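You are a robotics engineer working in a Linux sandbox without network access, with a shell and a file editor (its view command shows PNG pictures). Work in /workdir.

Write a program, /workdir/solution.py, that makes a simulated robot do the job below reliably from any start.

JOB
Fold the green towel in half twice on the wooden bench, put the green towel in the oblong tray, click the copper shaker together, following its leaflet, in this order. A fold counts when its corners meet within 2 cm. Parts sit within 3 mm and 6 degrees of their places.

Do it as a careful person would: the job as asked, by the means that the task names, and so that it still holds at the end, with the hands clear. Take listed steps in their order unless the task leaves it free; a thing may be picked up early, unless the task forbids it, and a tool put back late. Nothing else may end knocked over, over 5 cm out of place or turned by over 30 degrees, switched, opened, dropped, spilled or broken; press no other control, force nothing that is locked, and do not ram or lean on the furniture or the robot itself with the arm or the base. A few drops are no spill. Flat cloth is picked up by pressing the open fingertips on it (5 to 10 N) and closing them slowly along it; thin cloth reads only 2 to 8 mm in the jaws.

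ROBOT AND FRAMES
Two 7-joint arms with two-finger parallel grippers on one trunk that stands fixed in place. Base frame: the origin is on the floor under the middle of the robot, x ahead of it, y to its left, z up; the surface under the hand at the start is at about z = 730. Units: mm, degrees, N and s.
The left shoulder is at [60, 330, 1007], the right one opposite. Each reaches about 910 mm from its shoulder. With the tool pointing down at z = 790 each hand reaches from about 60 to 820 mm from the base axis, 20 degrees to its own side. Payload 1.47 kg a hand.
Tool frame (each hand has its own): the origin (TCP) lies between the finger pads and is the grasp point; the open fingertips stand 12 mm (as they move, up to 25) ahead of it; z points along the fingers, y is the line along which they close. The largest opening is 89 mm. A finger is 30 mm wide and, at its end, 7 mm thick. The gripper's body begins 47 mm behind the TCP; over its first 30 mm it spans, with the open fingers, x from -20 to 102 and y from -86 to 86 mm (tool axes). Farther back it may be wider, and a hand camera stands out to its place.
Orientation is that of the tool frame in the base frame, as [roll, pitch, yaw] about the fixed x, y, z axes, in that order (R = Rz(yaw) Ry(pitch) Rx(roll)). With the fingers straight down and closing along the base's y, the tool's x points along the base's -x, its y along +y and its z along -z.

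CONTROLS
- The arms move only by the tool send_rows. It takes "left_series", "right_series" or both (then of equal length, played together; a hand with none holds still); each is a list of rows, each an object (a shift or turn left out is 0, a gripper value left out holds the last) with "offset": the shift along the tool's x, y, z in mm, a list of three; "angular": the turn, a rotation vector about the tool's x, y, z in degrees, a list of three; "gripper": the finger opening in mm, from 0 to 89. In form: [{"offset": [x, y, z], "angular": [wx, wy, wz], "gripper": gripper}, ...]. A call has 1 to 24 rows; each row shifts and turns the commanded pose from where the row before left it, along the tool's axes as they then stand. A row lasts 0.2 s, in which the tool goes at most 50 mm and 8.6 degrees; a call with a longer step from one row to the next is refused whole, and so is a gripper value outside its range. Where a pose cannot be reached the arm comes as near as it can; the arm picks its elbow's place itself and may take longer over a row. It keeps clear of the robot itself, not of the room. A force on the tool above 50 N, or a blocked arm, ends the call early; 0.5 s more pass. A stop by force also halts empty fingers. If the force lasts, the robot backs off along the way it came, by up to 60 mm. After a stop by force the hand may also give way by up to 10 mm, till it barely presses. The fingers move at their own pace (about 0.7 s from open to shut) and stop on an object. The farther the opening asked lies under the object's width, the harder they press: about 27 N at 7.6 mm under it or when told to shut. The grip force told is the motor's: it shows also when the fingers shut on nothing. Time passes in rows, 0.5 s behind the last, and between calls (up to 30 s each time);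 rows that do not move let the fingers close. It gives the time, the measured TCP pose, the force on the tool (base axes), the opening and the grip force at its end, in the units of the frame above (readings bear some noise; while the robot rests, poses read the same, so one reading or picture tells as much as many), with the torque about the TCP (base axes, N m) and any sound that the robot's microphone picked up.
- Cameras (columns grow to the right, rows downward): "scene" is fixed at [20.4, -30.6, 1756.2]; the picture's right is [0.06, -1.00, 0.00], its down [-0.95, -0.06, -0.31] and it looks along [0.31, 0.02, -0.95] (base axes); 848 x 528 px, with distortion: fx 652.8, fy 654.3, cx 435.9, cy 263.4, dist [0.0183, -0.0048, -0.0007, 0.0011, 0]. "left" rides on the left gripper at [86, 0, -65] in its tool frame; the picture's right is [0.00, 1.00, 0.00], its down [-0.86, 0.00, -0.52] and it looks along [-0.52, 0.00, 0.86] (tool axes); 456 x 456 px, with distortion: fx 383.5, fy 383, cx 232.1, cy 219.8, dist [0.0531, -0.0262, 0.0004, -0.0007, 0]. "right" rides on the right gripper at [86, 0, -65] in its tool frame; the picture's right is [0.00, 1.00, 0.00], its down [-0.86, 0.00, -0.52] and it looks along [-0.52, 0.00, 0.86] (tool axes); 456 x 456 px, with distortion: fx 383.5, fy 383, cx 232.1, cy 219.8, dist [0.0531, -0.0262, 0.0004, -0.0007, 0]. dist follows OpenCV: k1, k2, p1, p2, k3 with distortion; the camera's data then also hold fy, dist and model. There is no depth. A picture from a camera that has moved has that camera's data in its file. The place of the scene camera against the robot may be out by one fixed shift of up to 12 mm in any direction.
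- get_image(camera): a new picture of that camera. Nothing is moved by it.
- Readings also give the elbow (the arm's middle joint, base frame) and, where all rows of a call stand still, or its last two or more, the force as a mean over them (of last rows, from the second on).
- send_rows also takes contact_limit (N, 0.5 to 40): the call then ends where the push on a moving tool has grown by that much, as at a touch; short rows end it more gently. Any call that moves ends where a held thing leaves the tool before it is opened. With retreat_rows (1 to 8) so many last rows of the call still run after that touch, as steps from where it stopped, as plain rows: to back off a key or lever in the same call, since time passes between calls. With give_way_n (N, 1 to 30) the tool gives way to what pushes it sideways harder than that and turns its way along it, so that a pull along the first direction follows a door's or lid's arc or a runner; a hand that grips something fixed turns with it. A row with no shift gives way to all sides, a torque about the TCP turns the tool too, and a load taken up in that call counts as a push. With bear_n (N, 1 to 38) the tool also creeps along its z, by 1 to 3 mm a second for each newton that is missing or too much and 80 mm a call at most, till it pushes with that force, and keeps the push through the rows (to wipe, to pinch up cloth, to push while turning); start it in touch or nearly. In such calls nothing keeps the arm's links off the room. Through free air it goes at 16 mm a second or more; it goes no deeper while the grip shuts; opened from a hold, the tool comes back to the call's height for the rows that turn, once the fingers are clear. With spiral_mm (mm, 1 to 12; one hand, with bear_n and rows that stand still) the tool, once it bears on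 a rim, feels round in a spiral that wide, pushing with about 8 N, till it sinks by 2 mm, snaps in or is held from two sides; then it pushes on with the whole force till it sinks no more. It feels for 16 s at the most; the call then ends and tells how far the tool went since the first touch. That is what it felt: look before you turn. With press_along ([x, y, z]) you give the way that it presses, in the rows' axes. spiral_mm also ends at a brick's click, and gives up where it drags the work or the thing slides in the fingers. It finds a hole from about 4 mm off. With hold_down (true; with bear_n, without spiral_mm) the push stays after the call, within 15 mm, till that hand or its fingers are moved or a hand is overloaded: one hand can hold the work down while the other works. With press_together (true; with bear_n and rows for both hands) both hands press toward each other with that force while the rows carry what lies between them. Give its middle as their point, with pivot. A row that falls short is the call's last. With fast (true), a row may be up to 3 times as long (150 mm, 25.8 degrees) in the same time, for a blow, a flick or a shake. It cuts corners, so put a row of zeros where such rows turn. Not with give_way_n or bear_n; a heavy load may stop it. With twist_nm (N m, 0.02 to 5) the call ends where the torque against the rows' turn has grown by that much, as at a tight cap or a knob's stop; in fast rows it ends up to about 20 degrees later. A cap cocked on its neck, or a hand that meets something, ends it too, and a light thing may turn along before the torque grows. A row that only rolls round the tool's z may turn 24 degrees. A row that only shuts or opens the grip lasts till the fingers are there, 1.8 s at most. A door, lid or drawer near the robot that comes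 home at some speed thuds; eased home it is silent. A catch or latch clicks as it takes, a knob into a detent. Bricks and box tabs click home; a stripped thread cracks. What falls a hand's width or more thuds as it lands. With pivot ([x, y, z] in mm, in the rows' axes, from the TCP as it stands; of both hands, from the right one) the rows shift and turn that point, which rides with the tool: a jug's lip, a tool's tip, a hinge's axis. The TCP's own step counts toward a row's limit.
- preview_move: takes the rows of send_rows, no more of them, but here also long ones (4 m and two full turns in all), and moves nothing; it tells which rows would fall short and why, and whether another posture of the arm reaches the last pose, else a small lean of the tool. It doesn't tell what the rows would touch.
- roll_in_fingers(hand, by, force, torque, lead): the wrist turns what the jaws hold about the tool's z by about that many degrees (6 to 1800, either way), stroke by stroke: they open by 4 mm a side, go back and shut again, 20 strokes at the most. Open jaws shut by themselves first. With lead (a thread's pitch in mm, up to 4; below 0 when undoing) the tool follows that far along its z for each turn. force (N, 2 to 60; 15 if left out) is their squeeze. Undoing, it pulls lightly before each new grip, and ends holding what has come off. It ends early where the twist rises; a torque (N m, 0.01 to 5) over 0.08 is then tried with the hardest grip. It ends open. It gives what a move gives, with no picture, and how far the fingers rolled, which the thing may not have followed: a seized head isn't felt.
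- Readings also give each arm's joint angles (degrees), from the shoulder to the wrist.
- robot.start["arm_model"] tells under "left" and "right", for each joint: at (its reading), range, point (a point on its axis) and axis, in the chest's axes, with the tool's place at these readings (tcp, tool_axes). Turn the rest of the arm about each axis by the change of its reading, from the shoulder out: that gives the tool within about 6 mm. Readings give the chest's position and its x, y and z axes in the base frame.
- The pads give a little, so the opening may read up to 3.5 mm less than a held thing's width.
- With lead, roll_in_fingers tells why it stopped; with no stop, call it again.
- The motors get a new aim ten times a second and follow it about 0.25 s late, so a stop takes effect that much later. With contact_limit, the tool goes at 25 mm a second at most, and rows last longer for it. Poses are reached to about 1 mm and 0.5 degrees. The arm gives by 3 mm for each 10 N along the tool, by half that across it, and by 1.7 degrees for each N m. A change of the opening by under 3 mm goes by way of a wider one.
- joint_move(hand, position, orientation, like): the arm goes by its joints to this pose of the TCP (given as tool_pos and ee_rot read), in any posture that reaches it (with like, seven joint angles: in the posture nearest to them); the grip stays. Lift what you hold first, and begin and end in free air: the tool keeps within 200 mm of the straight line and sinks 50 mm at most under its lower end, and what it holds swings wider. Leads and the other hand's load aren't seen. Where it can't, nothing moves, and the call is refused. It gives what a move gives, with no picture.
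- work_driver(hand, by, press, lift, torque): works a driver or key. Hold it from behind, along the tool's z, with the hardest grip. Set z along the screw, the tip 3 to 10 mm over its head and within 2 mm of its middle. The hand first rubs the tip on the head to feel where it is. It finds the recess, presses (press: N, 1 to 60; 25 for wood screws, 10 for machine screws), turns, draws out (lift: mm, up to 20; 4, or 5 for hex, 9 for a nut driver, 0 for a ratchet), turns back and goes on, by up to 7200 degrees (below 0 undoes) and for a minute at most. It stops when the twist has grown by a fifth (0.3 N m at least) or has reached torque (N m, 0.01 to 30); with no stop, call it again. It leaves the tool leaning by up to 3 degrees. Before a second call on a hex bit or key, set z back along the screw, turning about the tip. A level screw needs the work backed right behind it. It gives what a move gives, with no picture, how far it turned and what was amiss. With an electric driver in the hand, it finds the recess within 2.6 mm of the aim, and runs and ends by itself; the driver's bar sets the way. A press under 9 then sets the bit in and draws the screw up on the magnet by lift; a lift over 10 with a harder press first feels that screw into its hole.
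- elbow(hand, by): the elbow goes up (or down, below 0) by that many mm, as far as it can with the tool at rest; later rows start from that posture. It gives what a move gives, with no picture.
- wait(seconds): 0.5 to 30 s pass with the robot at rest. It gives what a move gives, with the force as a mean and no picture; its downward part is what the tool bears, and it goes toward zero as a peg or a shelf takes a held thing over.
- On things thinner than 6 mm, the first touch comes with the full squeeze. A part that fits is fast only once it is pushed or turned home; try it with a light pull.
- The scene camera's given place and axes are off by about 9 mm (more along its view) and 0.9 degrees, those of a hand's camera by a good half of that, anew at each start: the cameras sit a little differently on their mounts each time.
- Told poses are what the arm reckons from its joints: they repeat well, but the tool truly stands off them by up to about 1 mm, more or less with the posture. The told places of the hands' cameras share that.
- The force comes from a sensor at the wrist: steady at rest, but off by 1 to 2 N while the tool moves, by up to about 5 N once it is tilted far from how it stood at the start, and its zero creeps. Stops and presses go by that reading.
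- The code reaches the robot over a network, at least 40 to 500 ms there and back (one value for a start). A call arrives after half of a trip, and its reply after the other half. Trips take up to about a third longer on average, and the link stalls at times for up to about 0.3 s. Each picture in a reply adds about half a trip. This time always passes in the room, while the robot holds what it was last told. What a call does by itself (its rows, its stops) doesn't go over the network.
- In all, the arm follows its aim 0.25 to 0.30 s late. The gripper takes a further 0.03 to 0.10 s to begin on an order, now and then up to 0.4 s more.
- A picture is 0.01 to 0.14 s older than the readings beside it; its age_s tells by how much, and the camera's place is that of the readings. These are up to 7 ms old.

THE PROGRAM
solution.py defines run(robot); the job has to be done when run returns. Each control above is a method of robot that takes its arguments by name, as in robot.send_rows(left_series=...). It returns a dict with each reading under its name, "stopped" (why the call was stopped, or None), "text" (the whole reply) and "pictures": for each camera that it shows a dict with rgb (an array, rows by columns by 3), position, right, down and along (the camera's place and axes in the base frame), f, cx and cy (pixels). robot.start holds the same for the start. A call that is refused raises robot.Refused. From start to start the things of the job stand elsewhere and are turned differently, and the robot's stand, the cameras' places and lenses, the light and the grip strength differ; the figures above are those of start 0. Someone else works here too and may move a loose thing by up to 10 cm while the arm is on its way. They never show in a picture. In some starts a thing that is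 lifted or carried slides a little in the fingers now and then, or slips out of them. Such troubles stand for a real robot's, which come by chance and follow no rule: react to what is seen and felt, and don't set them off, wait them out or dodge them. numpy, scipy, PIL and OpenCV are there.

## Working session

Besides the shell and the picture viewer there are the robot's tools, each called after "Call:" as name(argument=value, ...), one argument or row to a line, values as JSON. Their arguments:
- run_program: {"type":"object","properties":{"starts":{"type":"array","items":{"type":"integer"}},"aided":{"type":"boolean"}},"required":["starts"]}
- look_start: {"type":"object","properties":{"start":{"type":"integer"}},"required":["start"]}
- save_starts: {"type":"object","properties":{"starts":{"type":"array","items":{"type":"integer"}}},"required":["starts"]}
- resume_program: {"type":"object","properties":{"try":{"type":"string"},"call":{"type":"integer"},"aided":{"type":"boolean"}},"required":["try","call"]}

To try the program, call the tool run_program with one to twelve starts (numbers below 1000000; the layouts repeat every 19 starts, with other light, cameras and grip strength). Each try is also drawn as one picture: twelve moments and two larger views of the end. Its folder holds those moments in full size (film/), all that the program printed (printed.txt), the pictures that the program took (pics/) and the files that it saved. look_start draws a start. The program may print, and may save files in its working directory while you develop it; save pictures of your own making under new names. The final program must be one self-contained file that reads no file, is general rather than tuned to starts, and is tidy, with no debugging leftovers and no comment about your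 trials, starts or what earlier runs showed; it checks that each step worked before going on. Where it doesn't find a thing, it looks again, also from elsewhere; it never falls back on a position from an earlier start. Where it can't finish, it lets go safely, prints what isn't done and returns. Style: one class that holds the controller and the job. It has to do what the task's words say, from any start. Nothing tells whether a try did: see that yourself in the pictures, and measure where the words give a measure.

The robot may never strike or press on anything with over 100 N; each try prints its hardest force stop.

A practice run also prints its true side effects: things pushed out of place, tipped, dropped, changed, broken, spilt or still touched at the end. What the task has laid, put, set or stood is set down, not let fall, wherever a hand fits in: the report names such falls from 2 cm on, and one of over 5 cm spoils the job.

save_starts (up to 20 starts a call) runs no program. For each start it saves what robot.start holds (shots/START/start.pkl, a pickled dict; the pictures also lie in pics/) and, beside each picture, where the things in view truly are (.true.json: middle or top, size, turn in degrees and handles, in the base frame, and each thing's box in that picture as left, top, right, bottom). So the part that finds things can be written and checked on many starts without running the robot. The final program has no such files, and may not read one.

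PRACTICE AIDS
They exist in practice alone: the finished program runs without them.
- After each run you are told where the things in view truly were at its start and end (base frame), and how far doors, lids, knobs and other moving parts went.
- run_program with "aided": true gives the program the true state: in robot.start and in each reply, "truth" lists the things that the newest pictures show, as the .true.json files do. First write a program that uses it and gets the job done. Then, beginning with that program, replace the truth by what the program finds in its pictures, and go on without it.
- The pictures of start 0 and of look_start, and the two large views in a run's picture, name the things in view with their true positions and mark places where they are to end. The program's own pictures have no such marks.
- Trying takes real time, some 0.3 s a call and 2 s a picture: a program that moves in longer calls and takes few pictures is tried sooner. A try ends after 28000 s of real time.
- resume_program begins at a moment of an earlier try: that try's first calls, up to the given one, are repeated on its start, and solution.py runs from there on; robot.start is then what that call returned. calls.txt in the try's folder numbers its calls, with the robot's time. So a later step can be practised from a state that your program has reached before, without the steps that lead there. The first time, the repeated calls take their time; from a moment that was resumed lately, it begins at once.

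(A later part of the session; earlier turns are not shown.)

Call:
run_program(
  starts=[9,28,47,66,85,104,123,142,29,25,69,108],
  aided=true,
)

```text
start 9: the program ran to its end; ended at 225 s after 114 calls; force stops 0; side effects: none; picture: runs/122_start9/film.png
truly, at the start (base frame, mm): green towel middle [534.0, 84.0, 731.0], its own corners [[697.0, 295.0, 731.0], [397.0, 305.0, 731.0], [378.0, -117.0, 731.0], [678.0, -127.0, 732.0]], 100% lying open; wooden bench top [649.0, -201.0, 730.0], turned 90.0 degrees; tray top [559.0, 409.0, 734.0], turned -90.0 degrees; shaker boot middle [574.0, -214.0, 739.0], turned 88.0 degrees; shaker tin middle [545.0, -310.0, 774.0], turned -145.0 degrees; strainer middle [430.0, -239.0, 737.0], turned 93.0 degrees; shaker dome middle [692.0, -240.0, 751.0], turned 143.0 degrees; shaker cap middle [414.0, -318.0, 739.0], turned 138.0 degrees; blue box inner wall middle [528.0, -401.0, 731.0], turned to 0.0 degrees (shut 90.0, open 0.0); blue box wall top middle [528.0, -428.0, 731.0], turned to -0.0 degrees (shut 90.0, open 0.0); blue box right front ear middle [413.0, -454.0, 731.0], turned to -0.0 degrees (shut 90.0, open 0.0); blue box front wall middle [528.0, -455.0, 731.0], turned to -0.0 degrees (shut 90.0, open 0.0); blue box left front ear middle [644.0, -454.0, 731.0], turned to -0.0 degrees (shut 90.0, open 0.0); brandy middle [712.0, -379.0, 739.0], turned -90.0 degrees; blue box right side middle [413.0, -566.0, 731.0], turned to 0.0 degrees (shut 90.0, open 0.0); blue box middle [528.0, -566.0, 731.0], turned -180.0 degrees
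truly, at the end (base frame, mm): green towel middle [565.0, 406.0, 741.0], its own corners [[462.0, 345.0, 736.0], [464.0, 349.0, 735.0], [464.0, 339.0, 742.0], [461.0, 339.0, 738.0]], 24% lying open; wooden bench top [649.0, -201.0, 730.0], turned 90.0 degrees; tray top [559.0, 409.0, 734.0], turned -90.0 degrees; shaker boot middle [574.0, -214.0, 739.0], turned 88.0 degrees; shaker tin middle [545.0, -310.0, 774.0], turned -145.0 degrees; strainer middle [430.0, -239.0, 737.0], turned 93.0 degrees; shaker dome middle [692.0, -240.0, 751.0], turned 143.0 degrees; shaker cap middle [414.0, -318.0, 739.0], turned 138.0 degrees; blue box right front ear middle [413.0, -454.0, 731.0], turned to -0.0 degrees (shut 90.0, open 0.0); blue box right side middle [413.0, -566.0, 731.0], turned to 0.0 degrees (shut 90.0, open 0.0); blue box front wall middle [528.0, -455.0, 731.0], turned to -0.0 degrees (shut 90.0, open 0.0); blue box wall top middle [528.0, -428.0, 731.0], turned to -0.0 degrees (shut 90.0, open 0.0); ring handle middle [505.0, 630.0, 760.0], turned 90.0 degrees; blue box right back ear middle [413.0, -676.0, 731.0], turned to 0.0 degrees (shut 90.0, open 0.0); blue box inner wall middle [528.0, -401.0, 731.0], turned to 0.0 degrees (shut 90.0, open 0.0); blue box middle [528.0, -566.0, 731.0], turned -180.0 degrees
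truly, parts that move: blue box inner wall turns from 90 (shut) to 0 (open) degrees: 0 at the start, 0 to 0 on the way, 0 at the end; blue box wall top turns from 90 (shut) to 0 (open) degrees: -0 at the start, -0 to -0 on the way, -0 at the end; blue box right front ear turns from 90 (shut) to 0 (open) degrees: -0 at the start, -0 to -0 on the way, -0 at the end; blue box front wall turns from 90 (shut) to 0 (open) degrees: -0 at the start, -0 to -0 on the way, -0 at the end; blue box left front ear turns from 90 (shut) to 0 (open) degrees: -0 at the start, -0 to -0 on the way, -0 at the end; blue box right side turns from 90 (shut) to 0 (open) degrees: 0 at the start, 0 to 0 on the way, 0 at the end; blue box right back ear turns from 90 (shut) to 0 (open) degrees: 0 at the start, 0 to 0 on the way, 0 at the end; blue box back wall turns from 90 (shut) to 0 (open) degrees: -0 at the start, -0 to -0 on the way, -0 at the end

start 28: the program ran to its end; ended at 232 s after 117 calls; force stops 0; side effects: none; picture: runs/122_start28/film.png
truly, at the start (base frame, mm): green towel middle [534.0, 84.0, 731.0], its own corners [[697.0, 295.0, 731.0], [397.0, 305.0, 731.0], [378.0, -117.0, 731.0], [678.0, -127.0, 732.0]], 100% lying open; wooden bench top [649.0, -201.0, 730.0], turned 90.0 degrees; tray top [559.0, 409.0, 734.0], turned -90.0 degrees; shaker boot middle [574.0, -214.0, 739.0], turned 88.0 degrees; shaker tin middle [545.0, -310.0, 774.0], turned -145.0 degrees; strainer middle [430.0, -239.0, 737.0], turned 93.0 degrees; shaker dome middle [692.0, -240.0, 751.0], turned 143.0 degrees; shaker cap middle [414.0, -318.0, 739.0], turned 138.0 degrees; blue box inner wall middle [528.0, -401.0, 731.0], turned to 0.0 degrees (shut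 90.0, open 0.0); blue box right front ear middle [413.0, -454.0, 731.0], turned to -0.0 degrees (shut 90.0, open 0.0); blue box wall top middle [528.0, -428.0, 731.0], turned to -0.0 degrees (shut 90.0, open 0.0); oblong tray middle [559.0, 409.0, 740.0], turned -90.0 degrees; blue box front wall middle [528.0, -455.0, 731.0], turned to -0.0 degrees (shut 90.0, open 0.0)
truly, at the end (base frame, mm): green towel middle [562.0, 409.0, 739.0], its own corners [[457.0, 342.0, 737.0], [461.0, 342.0, 735.0], [465.0, 339.0, 743.0], [458.0, 338.0, 739.0]], 25% lying open; wooden bench top [649.0, -201.0, 730.0], turned 90.0 degrees; tray top [559.0, 409.0, 734.0], turned -90.0 degrees; shaker boot middle [574.0, -214.0, 739.0], turned 88.0 degrees; shaker tin middle [545.0, -310.0, 774.0], turned -145.0 degrees; strainer middle [430.0, -239.0, 737.0], turned 93.0 degrees; shaker dome middle [692.0, -240.0, 751.0], turned 143.0 degrees; shaker cap middle [414.0, -318.0, 739.0], turned 138.0 degrees; blue box right front ear middle [413.0, -454.0, 731.0], turned to -0.0 degrees (shut 90.0, open 0.0); blue box right side middle [413.0, -566.0, 731.0], turned to 0.0 degrees (shut 90.0, open 0.0); blue box front wall middle [528.0, -455.0, 731.0], turned to -0.0 degrees (shut 90.0, open 0.0); blue box wall top middle [528.0, -428.0, 731.0], turned to -0.0 degrees (shut 90.0, open 0.0); ring handle middle [505.0, 630.0, 760.0], turned 90.0 degrees; blue box right back ear middle [413.0, -676.0, 731.0], turned to 0.0 degrees (shut 90.0, open 0.0); blue box inner wall middle [528.0, -401.0, 731.0], turned to 0.0 degrees (shut 90.0, open 0.0); blue box middle [528.0, -566.0, 731.0], turned -180.0 degrees
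truly, parts that move: blue box inner wall turns from 90 (shut) to 0 (open) degrees: 0 at the start, 0 to 0 on the way, 0 at the end; blue box right front ear turns from 90 (shut) to 0 (open) degrees: -0 at the start, -0 to -0 on the way, -0 at the end; blue box wall top turns from 90 (shut) to 0 (open) degrees: -0 at the start, -0 to -0 on the way, -0 at the end; blue box front wall turns from 90 (shut) to 0 (open) degrees: -0 at the start, -0 to -0 on the way, -0 at the end; blue box right side turns from 90 (shut) to 0 (open) degrees: 0 at the start, 0 to 0 on the way, 0 at the end; blue box right back ear turns from 90 (shut) to 0 (open) degrees: 0 at the start, 0 to 0 on the way, 0 at the end; blue box back wall turns from 90 (shut) to 0 (open) degrees: -0 at the start, -0 to -0 on the way, -0 at the end; blue box left front ear turns from 90 (shut) to 0 (open) degrees: -0 at the start, -0 to -0 on the way, -0 at the end

start 47: the program ran to its end; ended at 241 s after 116 calls; force stops 0; side effects: none; picture: runs/122_start47/film.png
truly, at the start (base frame, mm): green towel middle [534.0, 84.0, 731.0], its own corners [[697.0, 295.0, 731.0], [397.0, 305.0, 731.0], [378.0, -117.0, 731.0], [678.0, -127.0, 732.0]], 100% lying open; wooden bench top [649.0, -201.0, 730.0], turned 90.0 degrees; tray top [559.0, 409.0, 734.0], turned -90.0 degrees; shaker boot middle [574.0, -214.0, 739.0], turned 88.0 degrees; shaker tin middle [545.0, -310.0, 774.0], turned -145.0 degrees; strainer middle [430.0, -239.0, 737.0], turned 93.0 degrees; shaker dome middle [692.0, -240.0, 751.0], turned 143.0 degrees; shaker cap middle [414.0, -318.0, 739.0], turned 138.0 degrees; blue box inner wall middle [528.0, -401.0, 731.0], turned to 0.0 degrees (shut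 90.0, open 0.0); blue box wall top middle [528.0, -428.0, 731.0], turned to -0.0 degrees (shut 90.0, open 0.0); blue box front wall middle [528.0, -455.0, 731.0], turned to -0.0 degrees (shut 90.0, open 0.0); blue box right front ear middle [413.0, -454.0, 731.0], turned to -0.0 degrees (shut 90.0, open 0.0); blue box left front ear middle [644.0, -454.0, 731.0], turned to -0.0 degrees (shut 90.0, open 0.0); brandy middle [712.0, -379.0, 739.0], turned -90.0 degrees; curacao middle [712.0, -484.0, 739.0], turned -90.0 degrees; blue box middle [528.0, -566.0, 731.0], turned -180.0 degrees
truly, at the end (base frame, mm): green towel middle [562.0, 407.0, 742.0], its own corners [[457.0, 356.0, 736.0], [464.0, 350.0, 735.0], [451.0, 358.0, 741.0], [449.0, 350.0, 737.0]], 25% lying open; wooden bench top [649.0, -201.0, 730.0], turned 90.0 degrees; tray top [559.0, 409.0, 734.0], turned -90.0 degrees; shaker boot middle [574.0, -214.0, 739.0], turned 88.0 degrees; shaker tin middle [545.0, -310.0, 774.0], turned -145.0 degrees; strainer middle [430.0, -239.0, 737.0], turned 93.0 degrees; shaker dome middle [692.0, -240.0, 751.0], turned 143.0 degrees; shaker cap middle [414.0, -318.0, 739.0], turned 138.0 degrees; blue box right front ear middle [413.0, -454.0, 731.0], turned to -0.0 degrees (shut 90.0, open 0.0); blue box right side middle [413.0, -566.0, 731.0], turned to 0.0 degrees (shut 90.0, open 0.0); blue box front wall middle [528.0, -455.0, 731.0], turned to -0.0 degrees (shut 90.0, open 0.0); blue box wall top middle [528.0, -428.0, 731.0], turned to -0.0 degrees (shut 90.0, open 0.0); ring handle middle [505.0, 630.0, 760.0], turned 90.0 degrees; blue box right back ear middle [413.0, -676.0, 731.0], turned to 0.0 degrees (shut 90.0, open 0.0); blue box inner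 wall middle [528.0, -401.0, 731.0], turned to 0.0 degrees (shut 90.0, open 0.0); blue box middle [528.0, -566.0, 731.0], turned -180.0 degrees
truly, parts that move: blue box inner wall turns from 90 (shut) to 0 (open) degrees: 0 at the start, 0 to 0 on the way, 0 at the end; blue box wall top turns from 90 (shut) to 0 (open) degrees: -0 at the start, -0 to -0 on the way, -0 at the end; blue box front wall turns from 90 (shut) to 0 (open) degrees: -0 at the start, -0 to -0 on the way, -0 at the end; blue box right front ear turns from 90 (shut) to 0 (open) degrees: -0 at the start, -0 to -0 on the way, -0 at the end; blue box left front ear turns from 90 (shut) to 0 (open) degrees: -0 at the start, -0 to -0 on the way, -0 at the end; blue box right side turns from 90 (shut) to 0 (open) degrees: 0 at the start, 0 to 0 on the way, 0 at the end; blue box right back ear turns from 90 (shut) to 0 (open) degrees: 0 at the start, 0 to 0 on the way, 0 at the end; blue box back wall turns from 90 (shut) to 0 (open) degrees: -0 at the start, -0 to -0 on the way, -0 at the end

start 66: the program ran to its end; ended at 251 s after 129 calls; force stops 0; side effects: none; picture: runs/122_start66/film.png
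truly, at the start (base frame, mm): green towel middle [534.0, 84.0, 731.0], its own corners [[697.0, 295.0, 731.0], [397.0, 305.0, 731.0], [378.0, -117.0, 731.0], [678.0, -127.0, 732.0]], 100% lying open; wooden bench top [649.0, -201.0, 730.0], turned 90.0 degrees; tray top [559.0, 409.0, 734.0], turned -90.0 degrees; shaker boot middle [574.0, -214.0, 739.0], turned 88.0 degrees; shaker tin middle [545.0, -310.0, 774.0], turned -145.0 degrees; strainer middle [430.0, -239.0, 737.0], turned 93.0 degrees; shaker dome middle [692.0, -240.0, 751.0], turned 143.0 degrees; shaker cap middle [414.0, -318.0, 739.0], turned 138.0 degrees; blue box inner wall middle [528.0, -401.0, 731.0], turned to 0.0 degrees (shut 90.0, open 0.0); brandy middle [712.0, -379.0, 739.0], turned -90.0 degrees; blue box wall top middle [528.0, -428.0, 731.0], turned to -0.0 degrees (shut 90.0, open 0.0); blue box left front ear middle [644.0, -454.0, 731.0], turned to -0.0 degrees (shut 90.0, open 0.0); blue box front wall middle [528.0, -455.0, 731.0], turned to -0.0 degrees (shut 90.0, open 0.0); curacao middle [712.0, -484.0, 739.0], turned -90.0 degrees; blue box right front ear middle [413.0, -454.0, 731.0], turned to -0.0 degrees (shut 90.0, open 0.0); blue box left side middle [644.0, -566.0, 731.0], turned to 0.0 degrees (shut 90.0, open 0.0)
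truly, at the end (base frame, mm): green towel middle [560.0, 416.0, 742.0], its own corners [[458.0, 355.0, 736.0], [461.0, 361.0, 735.0], [459.0, 354.0, 742.0], [454.0, 353.0, 739.0]], 24% lying open; wooden bench top [649.0, -201.0, 730.0], turned 90.0 degrees; tray top [559.0, 409.0, 734.0], turned -90.0 degrees; shaker boot middle [574.0, -214.0, 739.0], turned 88.0 degrees; shaker tin middle [545.0, -310.0, 774.0], turned -145.0 degrees; strainer middle [430.0, -239.0, 737.0], turned 93.0 degrees; shaker dome middle [692.0, -240.0, 751.0], turned 143.0 degrees; shaker cap middle [414.0, -318.0, 739.0], turned 138.0 degrees; blue box right front ear middle [413.0, -454.0, 731.0], turned to -0.0 degrees (shut 90.0, open 0.0); blue box right side middle [413.0, -566.0, 731.0], turned to 0.0 degrees (shut 90.0, open 0.0); blue box front wall middle [528.0, -455.0, 731.0], turned to -0.0 degrees (shut 90.0, open 0.0); blue box wall top middle [528.0, -428.0, 731.0], turned to -0.0 degrees (shut 90.0, open 0.0); ring handle middle [505.0, 630.0, 760.0], turned 90.0 degrees; blue box right back ear middle [413.0, -676.0, 731.0], turned to 0.0 degrees (shut 90.0, open 0.0); blue box inner wall middle [528.0, -401.0, 731.0], turned to 0.0 degrees (shut 90.0, open 0.0); blue box middle [528.0, -566.0, 731.0], turned -180.0 degrees
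truly, parts that move: blue box inner wall turns from 90 (shut) to 0 (open) degrees: 0 at the start, 0 to 0 on the way, 0 at the end; blue box wall top turns from 90 (shut) to 0 (open) degrees: -0 at the start, -0 to -0 on the way, -0 at the end; blue box left front ear turns from 90 (shut) to 0 (open) degrees: -0 at the start, -0 to -0 on the way, -0 at the end; blue box front wall turns from 90 (shut) to 0 (open) degrees: -0 at the start, -0 to -0 on the way, -0 at the end; blue box right front ear turns from 90 (shut) to 0 (open) degrees: -0 at the start, -0 to -0 on the way, -0 at the end; blue box left side turns from 90 (shut) to 0 (open) degrees: 0 at the start, 0 to 0 on the way, 0 at the end; blue box right side turns from 90 (shut) to 0 (open) degrees: 0 at the start, 0 to 0 on the way, 0 at the end; blue box right back ear turns from 90 (shut) to 0 (open) degrees: 0 at the start, 0 to 0 on the way, 0 at the end

start 85: the program ran to its end; ended at 250 s after 116 calls; force stops 0; side effects: none; picture: runs/122_start85/film.png
truly, at the start (base frame, mm): green towel middle [534.0, 84.0, 731.0], its own corners [[697.0, 295.0, 731.0], [397.0, 305.0, 731.0], [378.0, -117.0, 731.0], [678.0, -127.0, 732.0]], 100% lying open; wooden bench top [649.0, -201.0, 730.0], turned 90.0 degrees; shaker boot middle [574.0, -214.0, 739.0], turned 88.0 degrees; shaker tin middle [545.0, -310.0, 774.0], turned -145.0 degrees; strainer middle [430.0, -239.0, 737.0], turned 93.0 degrees; shaker dome middle [692.0, -240.0, 751.0], turned 143.0 degrees; shaker cap middle [414.0, -318.0, 739.0], turned 138.0 degrees; blue box inner wall middle [528.0, -401.0, 731.0], turned to 0.0 degrees (shut 90.0, open 0.0); blue box right front ear middle [413.0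, -454.0, 731.0], turned to -0.0 degrees (shut 90.0, open 0.0); blue box wall top middle [528.0, -428.0, 731.0], turned to -0.0 degrees (shut 90.0, open 0.0); oblong tray middle [559.0, 409.0, 740.0], turned -90.0 degrees; blue box front wall middle [528.0, -455.0, 731.0], turned to -0.0 degrees (shut 90.0, open 0.0); brandy middle [712.0, -379.0, 739.0], turned -90.0 degrees; blue box left front ear middle [644.0, -454.0, 731.0], turned to -0.0 degrees (shut 90.0, open 0.0)
truly, at the end (base frame, mm): green towel middle [561.0, 413.0, 742.0], its own corners [[462.0, 347.0, 737.0], [466.0, 350.0, 735.0], [465.0, 352.0, 744.0], [460.0, 347.0, 738.0]], 23% lying open; wooden bench top [649.0, -201.0, 730.0], turned 90.0 degrees; tray top [559.0, 409.0, 734.0], turned -90.0 degrees; shaker boot middle [574.0, -214.0, 739.0], turned 88.0 degrees; shaker tin middle [545.0, -310.0, 774.0], turned -145.0 degrees; strainer middle [430.0, -239.0, 737.0], turned 93.0 degrees; shaker dome middle [692.0, -240.0, 751.0], turned 143.0 degrees; shaker cap middle [414.0, -318.0, 739.0], turned 138.0 degrees; blue box right front ear middle [413.0, -454.0, 731.0], turned to -0.0 degrees (shut 90.0, open 0.0); blue box right side middle [413.0, -566.0, 731.0], turned to 0.0 degrees (shut 90.0, open 0.0); blue box front wall middle [528.0, -455.0, 731.0], turned to -0.0 degrees (shut 90.0, open 0.0); blue box wall top middle [528.0, -428.0, 731.0], turned to -0.0 degrees (shut 90.0, open 0.0); ring handle middle [505.0, 630.0, 760.0], turned 90.0 degrees; blue box right back ear middle [413.0, -676.0, 731.0], turned to 0.0 degrees (shut 90.0, open 0.0); blue box inner wall middle [528.0, -401.0, 731.0], turned to 0.0 degrees (shut 90.0, open 0.0); blue box middle [528.0, -566.0, 731.0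], turned -180.0 degrees
truly, parts that move: blue box inner wall turns from 90 (shut) to 0 (open) degrees: 0 at the start, 0 to 0 on the way, 0 at the end; blue box right front ear turns from 90 (shut) to 0 (open) degrees: -0 at the start, -0 to -0 on the way, -0 at the end; blue box wall top turns from 90 (shut) to 0 (open) degrees: -0 at the start, -0 to -0 on the way, -0 at the end; blue box front wall turns from 90 (shut) to 0 (open) degrees: -0 at the start, -0 to -0 on the way, -0 at the end; blue box left front ear turns from 90 (shut) to 0 (open) degrees: -0 at the start, -0 to -0 on the way, -0 at the end; blue box right side turns from 90 (shut) to 0 (open) degrees: 0 at the start, 0 to 0 on the way, 0 at the end; blue box right back ear turns from 90 (shut) to 0 (open) degrees: 0 at the start, 0 to 0 on the way, 0 at the end; blue box back wall turns from 90 (shut) to 0 (open) degrees: -0 at the start, -0 to -0 on the way, -0 at the end

start 104: the program ran to its end; ended at 230 s after 116 calls; force stops 0; side effects: none; picture: runs/122_start104/film.png
truly, at the start (base frame, mm): green towel middle [534.0, 84.0, 731.0], its own corners [[697.0, 295.0, 731.0], [397.0, 305.0, 731.0], [378.0, -117.0, 731.0], [678.0, -127.0, 732.0]], 100% lying open; wooden bench top [649.0, -201.0, 730.0], turned 90.0 degrees; shaker boot middle [574.0, -214.0, 739.0], turned 88.0 degrees; shaker tin middle [545.0, -310.0, 774.0], turned -145.0 degrees; strainer middle [430.0, -239.0, 737.0], turned 93.0 degrees; shaker dome middle [692.0, -240.0, 751.0], turned 143.0 degrees; shaker cap middle [414.0, -318.0, 739.0], turned 138.0 degrees; blue box inner wall middle [528.0, -401.0, 731.0], turned to 0.0 degrees (shut 90.0, open 0.0); blue box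 wall top middle [528.0, -428.0, 731.0], turned to -0.0 degrees (shut 90.0, open 0.0); blue box front wall middle [528.0, -455.0, 731.0], turned to -0.0 degrees (shut 90.0, open 0.0); brandy middle [712.0, -379.0, 739.0], turned -90.0 degrees; blue box left front ear middle [644.0, -454.0, 731.0], turned to -0.0 degrees (shut 90.0, open 0.0); blue box right front ear middle [413.0, -454.0, 731.0], turned to -0.0 degrees (shut 90.0, open 0.0); curacao middle [712.0, -484.0, 739.0], turned -90.0 degrees; blue box middle [528.0, -566.0, 731.0], turned -180.0 degrees; blue box left side middle [644.0, -566.0, 731.0], turned to 0.0 degrees (shut 90.0, open 0.0)
truly, at the end (base frame, mm): green towel middle [560.0, 414.0, 742.0], its own corners [[453.0, 355.0, 737.0], [459.0, 355.0, 735.0], [461.0, 355.0, 741.0], [456.0, 354.0, 738.0]], 23% lying open; wooden bench top [649.0, -201.0, 730.0], turned 90.0 degrees; tray top [559.0, 410.0, 734.0], turned -91.0 degrees; shaker boot middle [574.0, -214.0, 739.0], turned 88.0 degrees; shaker tin middle [545.0, -310.0, 774.0], turned -145.0 degrees; strainer middle [430.0, -239.0, 737.0], turned 93.0 degrees; shaker dome middle [692.0, -240.0, 751.0], turned 143.0 degrees; shaker cap middle [414.0, -318.0, 739.0], turned 138.0 degrees; blue box right front ear middle [413.0, -454.0, 731.0], turned to -0.0 degrees (shut 90.0, open 0.0); blue box right side middle [413.0, -566.0, 731.0], turned to 0.0 degrees (shut 90.0, open 0.0); blue box front wall middle [528.0, -455.0, 731.0], turned to -0.0 degrees (shut 90.0, open 0.0); blue box wall top middle [528.0, -428.0, 731.0], turned to -0.0 degrees (shut 90.0, open 0.0); ring handle middle [505.0, 630.0, 760.0], turned 90.0 degrees; blue box right back ear middle [413.0, -676.0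, 731.0], turned to 0.0 degrees (shut 90.0, open 0.0); blue box inner wall middle [528.0, -401.0, 731.0], turned to 0.0 degrees (shut 90.0, open 0.0); blue box middle [528.0, -566.0, 731.0], turned -180.0 degrees
truly, parts that move: blue box inner wall turns from 90 (shut) to 0 (open) degrees: 0 at the start, 0 to 0 on the way, 0 at the end; blue box wall top turns from 90 (shut) to 0 (open) degrees: -0 at the start, -0 to -0 on the way, -0 at the end; blue box front wall turns from 90 (shut) to 0 (open) degrees: -0 at the start, -0 to -0 on the way, -0 at the end; blue box left front ear turns from 90 (shut) to 0 (open) degrees: -0 at the start, -0 to -0 on the way, -0 at the end; blue box right front ear turns from 90 (shut) to 0 (open) degrees: -0 at the start, -0 to -0 on the way, -0 at the end; blue box left side turns from 90 (shut) to 0 (open) degrees: 0 at the start, 0 to 0 on the way, 0 at the end; blue box right side turns from 90 (shut) to 0 (open) degrees: 0 at the start, 0 to 0 on the way, 0 at the end; blue box back wall turns from 90 (shut) to 0 (open) degrees: -0 at the start, -0 to -0 on the way, -0 at the end

start 123: the program ran to its end; ended at 277 s after 114 calls; force stops 0; side effects: none; picture: runs/122_start123/film.png
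truly, at the start (base frame, mm): green towel middle [534.0, 84.0, 731.0], its own corners [[697.0, 295.0, 731.0], [397.0, 305.0, 731.0], [378.0, -117.0, 731.0], [678.0, -127.0, 732.0]], 100% lying open; wooden bench top [649.0, -201.0, 730.0], turned 90.0 degrees; tray top [559.0, 409.0, 734.0], turned -90.0 degrees; shaker boot middle [574.0, -214.0, 739.0], turned 88.0 degrees; shaker tin middle [545.0, -310.0, 774.0], turned -145.0 degrees; strainer middle [430.0, -239.0, 737.0], turned 93.0 degrees; shaker dome middle [692.0, -240.0, 751.0], turned 143.0 degrees; shaker cap middle [414.0, -318.0, 739.0], turned 138.0 degrees; blue box right front ear middle [413.0, -454.0, 731.0], turned to -0.0 degrees (shut 90.0, open 0.0); blue box inner wall middle [528.0, -401.0, 731.0], turned to 0.0 degrees (shut 90.0, open 0.0); blue box wall top middle [528.0, -428.0, 731.0], turned to -0.0 degrees (shut 90.0, open 0.0); blue box front wall middle [528.0, -455.0, 731.0], turned to -0.0 degrees (shut 90.0, open 0.0); blue box right side middle [413.0, -566.0, 731.0], turned to 0.0 degrees (shut 90.0, open 0.0)
truly, at the end (base frame, mm): green towel middle [558.0, 414.0, 742.0], its own corners [[453.0, 351.0, 738.0], [460.0, 356.0, 735.0], [458.0, 351.0, 742.0], [453.0, 350.0, 740.0]], 24% lying open; wooden bench top [649.0, -201.0, 730.0], turned 90.0 degrees; tray top [559.0, 409.0, 734.0], turned -90.0 degrees; shaker boot middle [574.0, -214.0, 739.0], turned 88.0 degrees; shaker tin middle [545.0, -310.0, 774.0], turned -145.0 degrees; strainer middle [430.0, -239.0, 737.0], turned 93.0 degrees; shaker dome middle [692.0, -240.0, 751.0], turned 143.0 degrees; shaker cap middle [414.0, -318.0, 739.0], turned 138.0 degrees; blue box right front ear middle [413.0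, -454.0, 731.0], turned to -0.0 degrees (shut 90.0, open 0.0); blue box right side middle [413.0, -566.0, 731.0], turned to 0.0 degrees (shut 90.0, open 0.0); blue box front wall middle [528.0, -455.0, 731.0], turned to -0.0 degrees (shut 90.0, open 0.0); blue box wall top middle [528.0, -428.0, 731.0], turned to -0.0 degrees (shut 90.0, open 0.0); ring handle middle [505.0, 630.0, 760.0], turned 90.0 degrees; blue box right back ear middle [413.0, -676.0, 731.0], turned to 0.0 degrees (shut 90.0, open 0.0); blue box inner wall middle [528.0, -401.0, 731.0], turned to 0.0 degrees (shut 90.0, open 0.0); blue box middle [528.0, -566.0, 731.0], turned -180.0 degrees
truly, parts that move: blue box right front ear turns from 90 (shut) to 0 (open) degrees: -0 at the start, -0 to -0 on the way, -0 at the end; blue box inner wall turns from 90 (shut) to 0 (open) degrees: 0 at the start, 0 to 0 on the way, 0 at the end; blue box wall top turns from 90 (shut) to 0 (open) degrees: -0 at the start, -0 to -0 on the way, -0 at the end; blue box front wall turns from 90 (shut) to 0 (open) degrees: -0 at the start, -0 to -0 on the way, -0 at the end; blue box right side turns from 90 (shut) to 0 (open) degrees: 0 at the start, 0 to 0 on the way, 0 at the end; blue box right back ear turns from 90 (shut) to 0 (open) degrees: 0 at the start, 0 to 0 on the way, 0 at the end; blue box back wall turns from 90 (shut) to 0 (open) degrees: -0 at the start, -0 to -0 on the way, -0 at the end; blue box left front ear turns from 90 (shut) to 0 (open) degrees: -0 at the start, -0 to -0 on the way, -0 at the end

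start 142: the program ran to its end; ended at 232 s after 114 calls; force stops 0; side effects: none; picture: runs/122_start142/film.png
truly, at the start (base frame, mm): green towel middle [534.0, 84.0, 731.0], its own corners [[697.0, 295.0, 731.0], [397.0, 305.0, 731.0], [378.0, -117.0, 731.0], [678.0, -127.0, 732.0]], 100% lying open; wooden bench top [649.0, -201.0, 730.0], turned 90.0 degrees; tray top [559.0, 409.0, 734.0], turned -90.0 degrees; shaker boot middle [574.0, -214.0, 739.0], turned 88.0 degrees; shaker tin middle [545.0, -310.0, 774.0], turned -145.0 degrees; strainer middle [430.0, -239.0, 737.0], turned 93.0 degrees; shaker dome middle [692.0, -240.0, 751.0], turned 143.0 degrees; shaker cap middle [414.0, -318.0, 739.0], turned 138.0 degrees; blue box inner wall middle [528.0, -401.0, 731.0], turned to 0.0 degrees (shut 90.0, open 0.0); blue box right front ear middle [413.0, -454.0, 731.0], turned to -0.0 degrees (shut 90.0, open 0.0); blue box wall top middle [528.0, -428.0, 731.0], turned to -0.0 degrees (shut 90.0, open 0.0); blue box front wall middle [528.0, -455.0, 731.0], turned to -0.0 degrees (shut 90.0, open 0.0)
truly, at the end (base frame, mm): green towel middle [561.0, 413.0, 743.0], its own corners [[457.0, 350.0, 737.0], [461.0, 356.0, 735.0], [462.0, 353.0, 743.0], [455.0, 352.0, 738.0]], 23% lying open; wooden bench top [649.0, -201.0, 730.0], turned 90.0 degrees; tray top [559.0, 409.0, 734.0], turned -90.0 degrees; shaker boot middle [574.0, -214.0, 739.0], turned 88.0 degrees; shaker tin middle [545.0, -310.0, 774.0], turned -145.0 degrees; strainer middle [430.0, -239.0, 737.0], turned 93.0 degrees; shaker dome middle [692.0, -240.0, 751.0], turned 143.0 degrees; shaker cap middle [414.0, -318.0, 739.0], turned 138.0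 degrees; blue box right front ear middle [413.0, -454.0, 731.0], turned to -0.0 degrees (shut 90.0, open 0.0); blue box right side middle [413.0, -566.0, 731.0], turned to 0.0 degrees (shut 90.0, open 0.0); blue box front wall middle [528.0, -455.0, 731.0], turned to -0.0 degrees (shut 90.0, open 0.0); blue box wall top middle [528.0, -428.0, 731.0], turned to -0.0 degrees (shut 90.0, open 0.0); ring handle middle [505.0, 630.0, 760.0], turned 90.0 degrees; blue box right back ear middle [413.0, -676.0, 731.0], turned to 0.0 degrees (shut 90.0, open 0.0); blue box inner wall middle [528.0, -401.0, 731.0], turned to 0.0 degrees (shut 90.0, open 0.0); blue box middle [528.0, -566.0, 731.0], turned -180.0 degrees
truly, parts that move: blue box inner wall turns from 90 (shut) to 0 (open) degrees: 0 at the start, 0 to 0 on the way, 0 at the end; blue box right front ear turns from 90 (shut) to 0 (open) degrees: -0 at the start, -0 to -0 on the way, -0 at the end; blue box wall top turns from 90 (shut) to 0 (open) degrees: -0 at the start, -0 to -0 on the way, -0 at the end; blue box front wall turns from 90 (shut) to 0 (open) degrees: -0 at the start, -0 to -0 on the way, -0 at the end; blue box right side turns from 90 (shut) to 0 (open) degrees: 0 at the start, 0 to 0 on the way, 0 at the end; blue box right back ear turns from 90 (shut) to 0 (open) degrees: 0 at the start, 0 to 0 on the way, 0 at the end; blue box back wall turns from 90 (shut) to 0 (open) degrees: -0 at the start, -0 to -0 on the way, -0 at the end; blue box left front ear turns from 90 (shut) to 0 (open) degrees: -0 at the start, -0 to -0 on the way, -0 at the end

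start 29: the program ran to its end; ended at 334 s after 151 calls; force stops 0; side effects: none; picture: runs/122_start29/film.png
truly, at the start (base frame, mm): green towel middle [451.0, 96.0, 731.0], its own corners [[603.0, 313.0, 731.0], [307.0, 310.0, 734.0], [302.0, -111.0, 731.0], [602.0, -110.0, 732.0]], 100% lying open; wooden bench top [549.0, -201.0, 730.0], turned 90.0 degrees; tray top [432.0, 408.0, 734.0], turned -91.0 degrees; shaker boot middle [479.0, -192.0, 739.0], turned -111.0 degrees; shaker tin middle [436.0, -315.0, 774.0], turned -77.0 degrees; strainer middle [346.0, -190.0, 737.0], turned 67.0 degrees; shaker dome middle [568.0, -259.0, 751.0], turned -180.0 degrees; shaker cap middle [281.0, -282.0, 739.0], turned -101.0 degrees; blue box inner wall middle [428.0, -401.0, 731.0], turned to 0.0 degrees (shut 90.0, open 0.0); blue box wall top middle [428.0, -428.0, 731.0], turned to -0.0 degrees (shut 90.0, open 0.0); blue box left front ear middle [544.0, -454.0, 731.0], turned to -0.0 degrees (shut 90.0, open 0.0); blue box front wall middle [428.0, -455.0, 731.0], turned to -0.0 degrees (shut 90.0, open 0.0); brandy middle [612.0, -380.0, 739.0], turned -90.0 degrees; curacao middle [612.0, -485.0, 739.0], turned -90.0 degrees; blue box right front ear middle [313.0, -454.0, 731.0], turned to -0.0 degrees (shut 90.0, open 0.0); blue box left side middle [544.0, -566.0, 731.0], turned to 0.0 degrees (shut 90.0, open 0.0)
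truly, at the end (base frame, mm): green towel middle [431.0, 434.0, 742.0], its own corners [[322.0, 381.0, 738.0], [328.0, 384.0, 735.0], [330.0, 376.0, 744.0], [321.0, 378.0, 739.0]], 23% lying open; wooden bench top [549.0, -201.0, 730.0], turned 90.0 degrees; tray top [435.0, 428.0, 734.0], turned -92.0 degrees; shaker boot middle [479.0, -192.0, 739.0], turned -111.0 degrees; shaker tin middle [436.0, -315.0, 774.0], turned -77.0 degrees; strainer middle [346.0, -190.0, 737.0], turned 67.0 degrees; shaker dome middle [568.0, -259.0, 751.0], turned -180.0 degrees; shaker cap middle [281.0, -282.0, 739.0], turned -101.0 degrees; blue box right front ear middle [313.0, -454.0, 731.0], turned to -0.0 degrees (shut 90.0, open 0.0); blue box right side middle [313.0, -566.0, 731.0], turned to 0.0 degrees (shut 90.0, open 0.0); blue box front wall middle [428.0, -455.0, 731.0], turned to -0.0 degrees (shut 90.0, open 0.0); blue box wall top middle [428.0, -428.0, 731.0], turned to -0.0 degrees (shut 90.0, open 0.0); oblong tray middle [435.0, 428.0, 740.0], turned -92.0 degrees; blue box inner wall middle [428.0, -401.0, 731.0], turned to 0.0 degrees (shut 90.0, open 0.0); ring handle middle [405.0, 630.0, 760.0], turned 90.0 degrees; blue box middle [428.0, -566.0, 731.0], turned -180.0 degrees
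truly, parts that move: blue box inner wall turns from 90 (shut) to 0 (open) degrees: 0 at the start, 0 to 0 on the way, 0 at the end; blue box wall top turns from 90 (shut) to 0 (open) degrees: -0 at the start, -0 to -0 on the way, -0 at the end; blue box left front ear turns from 90 (shut) to 0 (open) degrees: -0 at the start, -0 to -0 on the way, -0 at the end; blue box front wall turns from 90 (shut) to 0 (open) degrees: -0 at the start, -0 to -0 on the way, -0 at the end; blue box right front ear turns from 90 (shut) to 0 (open) degrees: -0 at the start, -0 to -0 on the way, -0 at the end; blue box left side turns from 90 (shut) to 0 (open) degrees: 0 at the start, 0 to 0 on the way, 0 at the end; blue box right side turns from 90 (shut) to 0 (open) degrees: 0 at the start, 0 to 0 on the way, 0 at the end; blue box right back ear turns from 90 (shut) to 0 (open) degrees: 0 at the start, 0 to 0 on the way, 0 at the end

start 25: the program ran to its end; ended at 257 s after 114 calls; force stops 0; side effects: none; picture: runs/122_start25/film.png
truly, at the start (base frame, mm): green towel middle [421.0, 38.0, 731.0], its own corners [[579.0, 252.0, 731.0], [279.0, 256.0, 731.0], [270.0, -167.0, 731.0], [569.0, -170.0, 732.0]], 100% lying open; wooden bench top [499.0, -251.0, 730.0], turned 90.0 degrees; tray top [390.0, 373.0, 734.0], turned -92.0 degrees; shaker boot middle [387.0, -353.0, 739.0], turned 180.0 degrees; shaker tin middle [287.0, -370.0, 774.0], turned 55.0 degrees; strainer middle [227.0, -257.0, 737.0], turned 58.0 degrees; shaker dome middle [480.0, -324.0, 751.0], turned -130.0 degrees; shaker cap middle [328.0, -254.0, 739.0], turned 73.0 degrees; blue box inner wall middle [378.0, -451.0, 731.0], turned to 0.0 degrees (shut 90.0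, open 0.0); blue box wall top middle [378.0, -478.0, 731.0], turned to -0.0 degrees (shut 90.0, open 0.0); blue box front wall middle [378.0, -505.0, 731.0], turned to -0.0 degrees (shut 90.0, open 0.0); blue box left front ear middle [494.0, -504.0, 731.0], turned to -0.0 degrees (shut 90.0, open 0.0); brandy middle [562.0, -430.0, 739.0], turned -90.0 degrees; blue box middle [378.0, -616.0, 731.0], turned -180.0 degrees; curacao middle [562.0, -535.0, 739.0], turned -90.0 degrees; blue box left side middle [494.0, -616.0, 731.0], turned to 0.0 degrees (shut 90.0, open 0.0)
truly, at the end (base frame, mm): green towel middle [392.0, 378.0, 743.0], its own corners [[293.0, 314.0, 737.0], [298.0, 317.0, 735.0], [295.0, 318.0, 743.0], [290.0, 314.0, 739.0]], 24% lying open; wooden bench top [499.0, -251.0, 730.0], turned 90.0 degrees; tray top [390.0, 373.0, 734.0], turned -92.0 degrees; shaker boot middle [387.0, -353.0, 739.0], turned 180.0 degrees; shaker tin middle [287.0, -370.0, 774.0], turned 55.0 degrees; strainer middle [227.0, -257.0, 737.0], turned 58.0 degrees; shaker dome middle [480.0, -324.0, 751.0], turned -130.0 degrees; shaker cap middle [328.0, -254.0, 739.0], turned 73.0 degrees; ring handle middle [355.0, 580.0, 760.0], turned 90.0 degrees; blue box right front ear middle [263.0, -504.0, 731.0], turned to -0.0 degrees (shut 90.0, open 0.0); blue box wall top middle [378.0, -478.0, 731.0], turned to -0.0 degrees (shut 90.0, open 0.0); blue box inner wall middle [378.0, -451.0, 731.0], turned to 0.0 degrees (shut 90.0, open 0.0); blue box front wall middle [378.0, -505.0, 731.0], turned to -0.0 degrees (shut 90.0, open 0.0); oblong tray middle [390.0, 373.0, 740.0], turned -92.0 degrees; green shot cup middle [440.0, 580.0, 758.0], turned 90.0 degrees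; blue box right side middle [263.0, -616.0, 731.0], turned to 0.0 degrees (shut 90.0, open 0.0)
truly, parts that move: blue box inner wall turns from 90 (shut) to 0 (open) degrees: 0 at the start, 0 to 0 on the way, 0 at the end; blue box wall top turns from 90 (shut) to 0 (open) degrees: -0 at the start, -0 to -0 on the way, -0 at the end; blue box front wall turns from 90 (shut) to 0 (open) degrees: -0 at the start, -0 to -0 on the way, -0 at the end; blue box left front ear turns from 90 (shut) to 0 (open) degrees: -0 at the start, -0 to -0 on the way, -0 at the end; blue box left side turns from 90 (shut) to 0 (open) degrees: 0 at the start, 0 to 0 on the way, 0 at the end; blue box right front ear turns from 90 (shut) to 0 (open) degrees: -0 at the start, -0 to -0 on the way, -0 at the end; blue box right side turns from 90 (shut) to 0 (open) degrees: 0 at the start, 0 to 0 on the way, 0 at the end

start 69: the program ran to its end; ended at 277 s after 131 calls; force stops 0; side effects: none; picture: runs/122_start69/film.png
truly, at the start (base frame, mm): green towel middle [628.0, -33.0, 731.0], its own corners [[782.0, 183.0, 731.0], [483.0, 182.0, 731.0], [481.0, -240.0, 731.0], [780.0, -237.0, 737.0]], 100% lying open; wooden bench top [699.0, -301.0, 730.0], turned 90.0 degrees; tray top [627.0, 312.0, 734.0], turned -92.0 degrees; shaker boot middle [593.0, -330.0, 739.0], turned -48.0 degrees; shaker tin middle [471.0, -272.0, 774.0], turned -22.0 degrees; strainer middle [492.0, -374.0, 737.0], turned 16.0 degrees; shaker dome middle [708.0, -354.0, 751.0], turned 151.0 degrees; shaker cap middle [629.0, -421.0, 739.0], turned -102.0 degrees; blue box right front ear middle [463.0, -554.0, 731.0], turned to -0.0 degrees (shut 90.0, open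 0.0); blue box inner wall middle [578.0, -501.0, 731.0], turned to 0.0 degrees (shut 90.0, open 0.0); blue box wall top middle [578.0, -528.0, 731.0], turned to -0.0 degrees (shut 90.0, open 0.0); oblong tray middle [627.0, 312.0, 740.0], turned -92.0 degrees; blue box front wall middle [578.0, -555.0, 731.0], turned to -0.0 degrees (shut 90.0, open 0.0); blue box right side middle [463.0, -666.0, 731.0], turned to 0.0 degrees (shut 90.0, open 0.0)
truly, at the end (base frame, mm): green towel middle [629.0, 317.0, 741.0], its own corners [[522.0, 259.0, 737.0], [527.0, 262.0, 735.0], [526.0, 262.0, 742.0], [521.0, 259.0, 738.0]], 25% lying open; wooden bench top [699.0, -301.0, 730.0], turned 90.0 degrees; tray top [627.0, 312.0, 734.0], turned -92.0 degrees; shaker boot middle [593.0, -330.0, 739.0], turned -48.0 degrees; shaker tin middle [471.0, -272.0, 774.0], turned -22.0 degrees; strainer middle [492.0, -374.0, 737.0], turned 16.0 degrees; shaker dome middle [708.0, -354.0, 751.0], turned 151.0 degrees; shaker cap middle [629.0, -421.0, 739.0], turned -102.0 degrees; blue box right front ear middle [463.0, -554.0, 731.0], turned to -0.0 degrees (shut 90.0, open 0.0); ring handle middle [555.0, 530.0, 760.0], turned 90.0 degrees; blue box right side middle [463.0, -666.0, 731.0], turned to 0.0 degrees (shut 90.0, open 0.0); blue box inner wall middle [578.0, -501.0, 731.0], turned to 0.0 degrees (shut 90.0, open 0.0); blue box wall top middle [578.0, -528.0, 731.0], turned to -0.0 degrees (shut 90.0, open 0.0); cover ring middle [555.0, 605.0, 736.0], turned 90.0 degrees; blue box front wall middle [578.0, -555.0, 731.0], turned to -0.0 degrees (shut 90.0, open 0.0)
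truly, parts that move: blue box right front ear turns from 90 (shut) to 0 (open) degrees: -0 at the start, -0 to -0 on the way, -0 at the end; blue box inner wall turns from 90 (shut) to 0 (open) degrees: 0 at the start, 0 to 0 on the way, 0 at the end; blue box wall top turns from 90 (shut) to 0 (open) degrees: -0 at the start, -0 to -0 on the way, -0 at the end; blue box front wall turns from 90 (shut) to 0 (open) degrees: -0 at the start, -0 to -0 on the way, -0 at the end; blue box right side turns from 90 (shut) to 0 (open) degrees: 0 at the start, 0 to 0 on the way, 0 at the end; blue box left front ear turns from 90 (shut) to 0 (open) degrees: -0 at the start, -0 to -0 on the way, -0 at the end

start 108: the program ran to its end; ended at 292 s after 127 calls; force stops 0; side effects: none; picture: runs/122_start108/film.png
truly, at the start (base frame, mm): green towel middle [610.0, -12.0, 731.0], its own corners [[770.0, 201.0, 731.0], [470.0, 207.0, 731.0], [457.0, -215.0, 731.0], [757.0, -221.0, 732.0]], 100% lying open; wooden bench top [699.0, -301.0, 730.0], turned 90.0 degrees; tray top [557.0, 325.0, 734.0], turned -92.0 degrees; shaker boot middle [616.0, -306.0, 739.0], turned -133.0 degrees; shaker tin middle [642.0, -427.0, 774.0], turned -113.0 degrees; strainer middle [518.0, -366.0, 737.0], turned -82.0 degrees; shaker dome middle [738.0, -314.0, 751.0], turned 172.0 degrees; shaker cap middle [448.0, -403.0, 739.0], turned 95.0 degrees
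truly, at the end (base frame, mm): green towel middle [551.0, 334.0, 745.0], its own corners [[444.0, 289.0, 737.0], [458.0, 285.0, 735.0], [455.0, 285.0, 742.0], [448.0, 284.0, 739.0]], 21% lying open; wooden bench top [699.0, -301.0, 730.0], turned 90.0 degrees; tray top [557.0, 325.0, 734.0], turned -92.0 degrees; shaker boot middle [616.0, -306.0, 739.0], turned -133.0 degrees; shaker tin middle [642.0, -427.0, 774.0], turned -113.0 degrees; strainer middle [518.0, -366.0, 737.0], turned -82.0 degrees; shaker dome middle [738.0, -314.0, 751.0], turned 172.0 degrees; shaker cap middle [448.0, -403.0, 739.0], turned 95.0 degrees; blue box right front ear middle [463.0, -554.0, 731.0], turned to -0.0 degrees (shut 90.0, open 0.0); ring handle middle [555.0, 530.0, 760.0], turned 90.0 degrees; blue box right side middle [463.0, -666.0, 731.0], turned to 0.0 degrees (shut 90.0, open 0.0); blue box inner wall middle [578.0, -501.0, 731.0], turned to 0.0 degrees (shut 90.0, open 0.0); blue box wall top middle [578.0, -528.0, 731.0], turned to -0.0 degrees (shut 90.0, open 0.0); cover ring middle [555.0, 605.0, 736.0], turned 90.0 degrees; blue box front wall middle [578.0, -555.0, 731.0], turned to -0.0 degrees (shut 90.0, open 0.0); oblong tray middle [557.0, 325.0, 740.0], turned -92.0 degrees
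truly, parts that move: blue box right front ear turns from 90 (shut) to 0 (open) degrees: -0 at the start, -0 to -0 on the way, -0 at the end; blue box right side turns from 90 (shut) to 0 (open) degrees: 0 at the start, 0 to 0 on the way, 0 at the end; blue box inner wall turns from 90 (shut) to 0 (open) degrees: 0 at the start, 0 to 0 on the way, 0 at the end; blue box wall top turns from 90 (shut) to 0 (open) degrees: -0 at the start, -0 to -0 on the way, -0 at the end; blue box front wall turns from 90 (shut) to 0 (open) degrees: -0 at the start, -0 to -0 on the way, -0 at the end; blue box left front ear turns from 90 (shut) to 0 (open) degrees: -0 at the start, -0 to -0 on the way, -0 at the end
```

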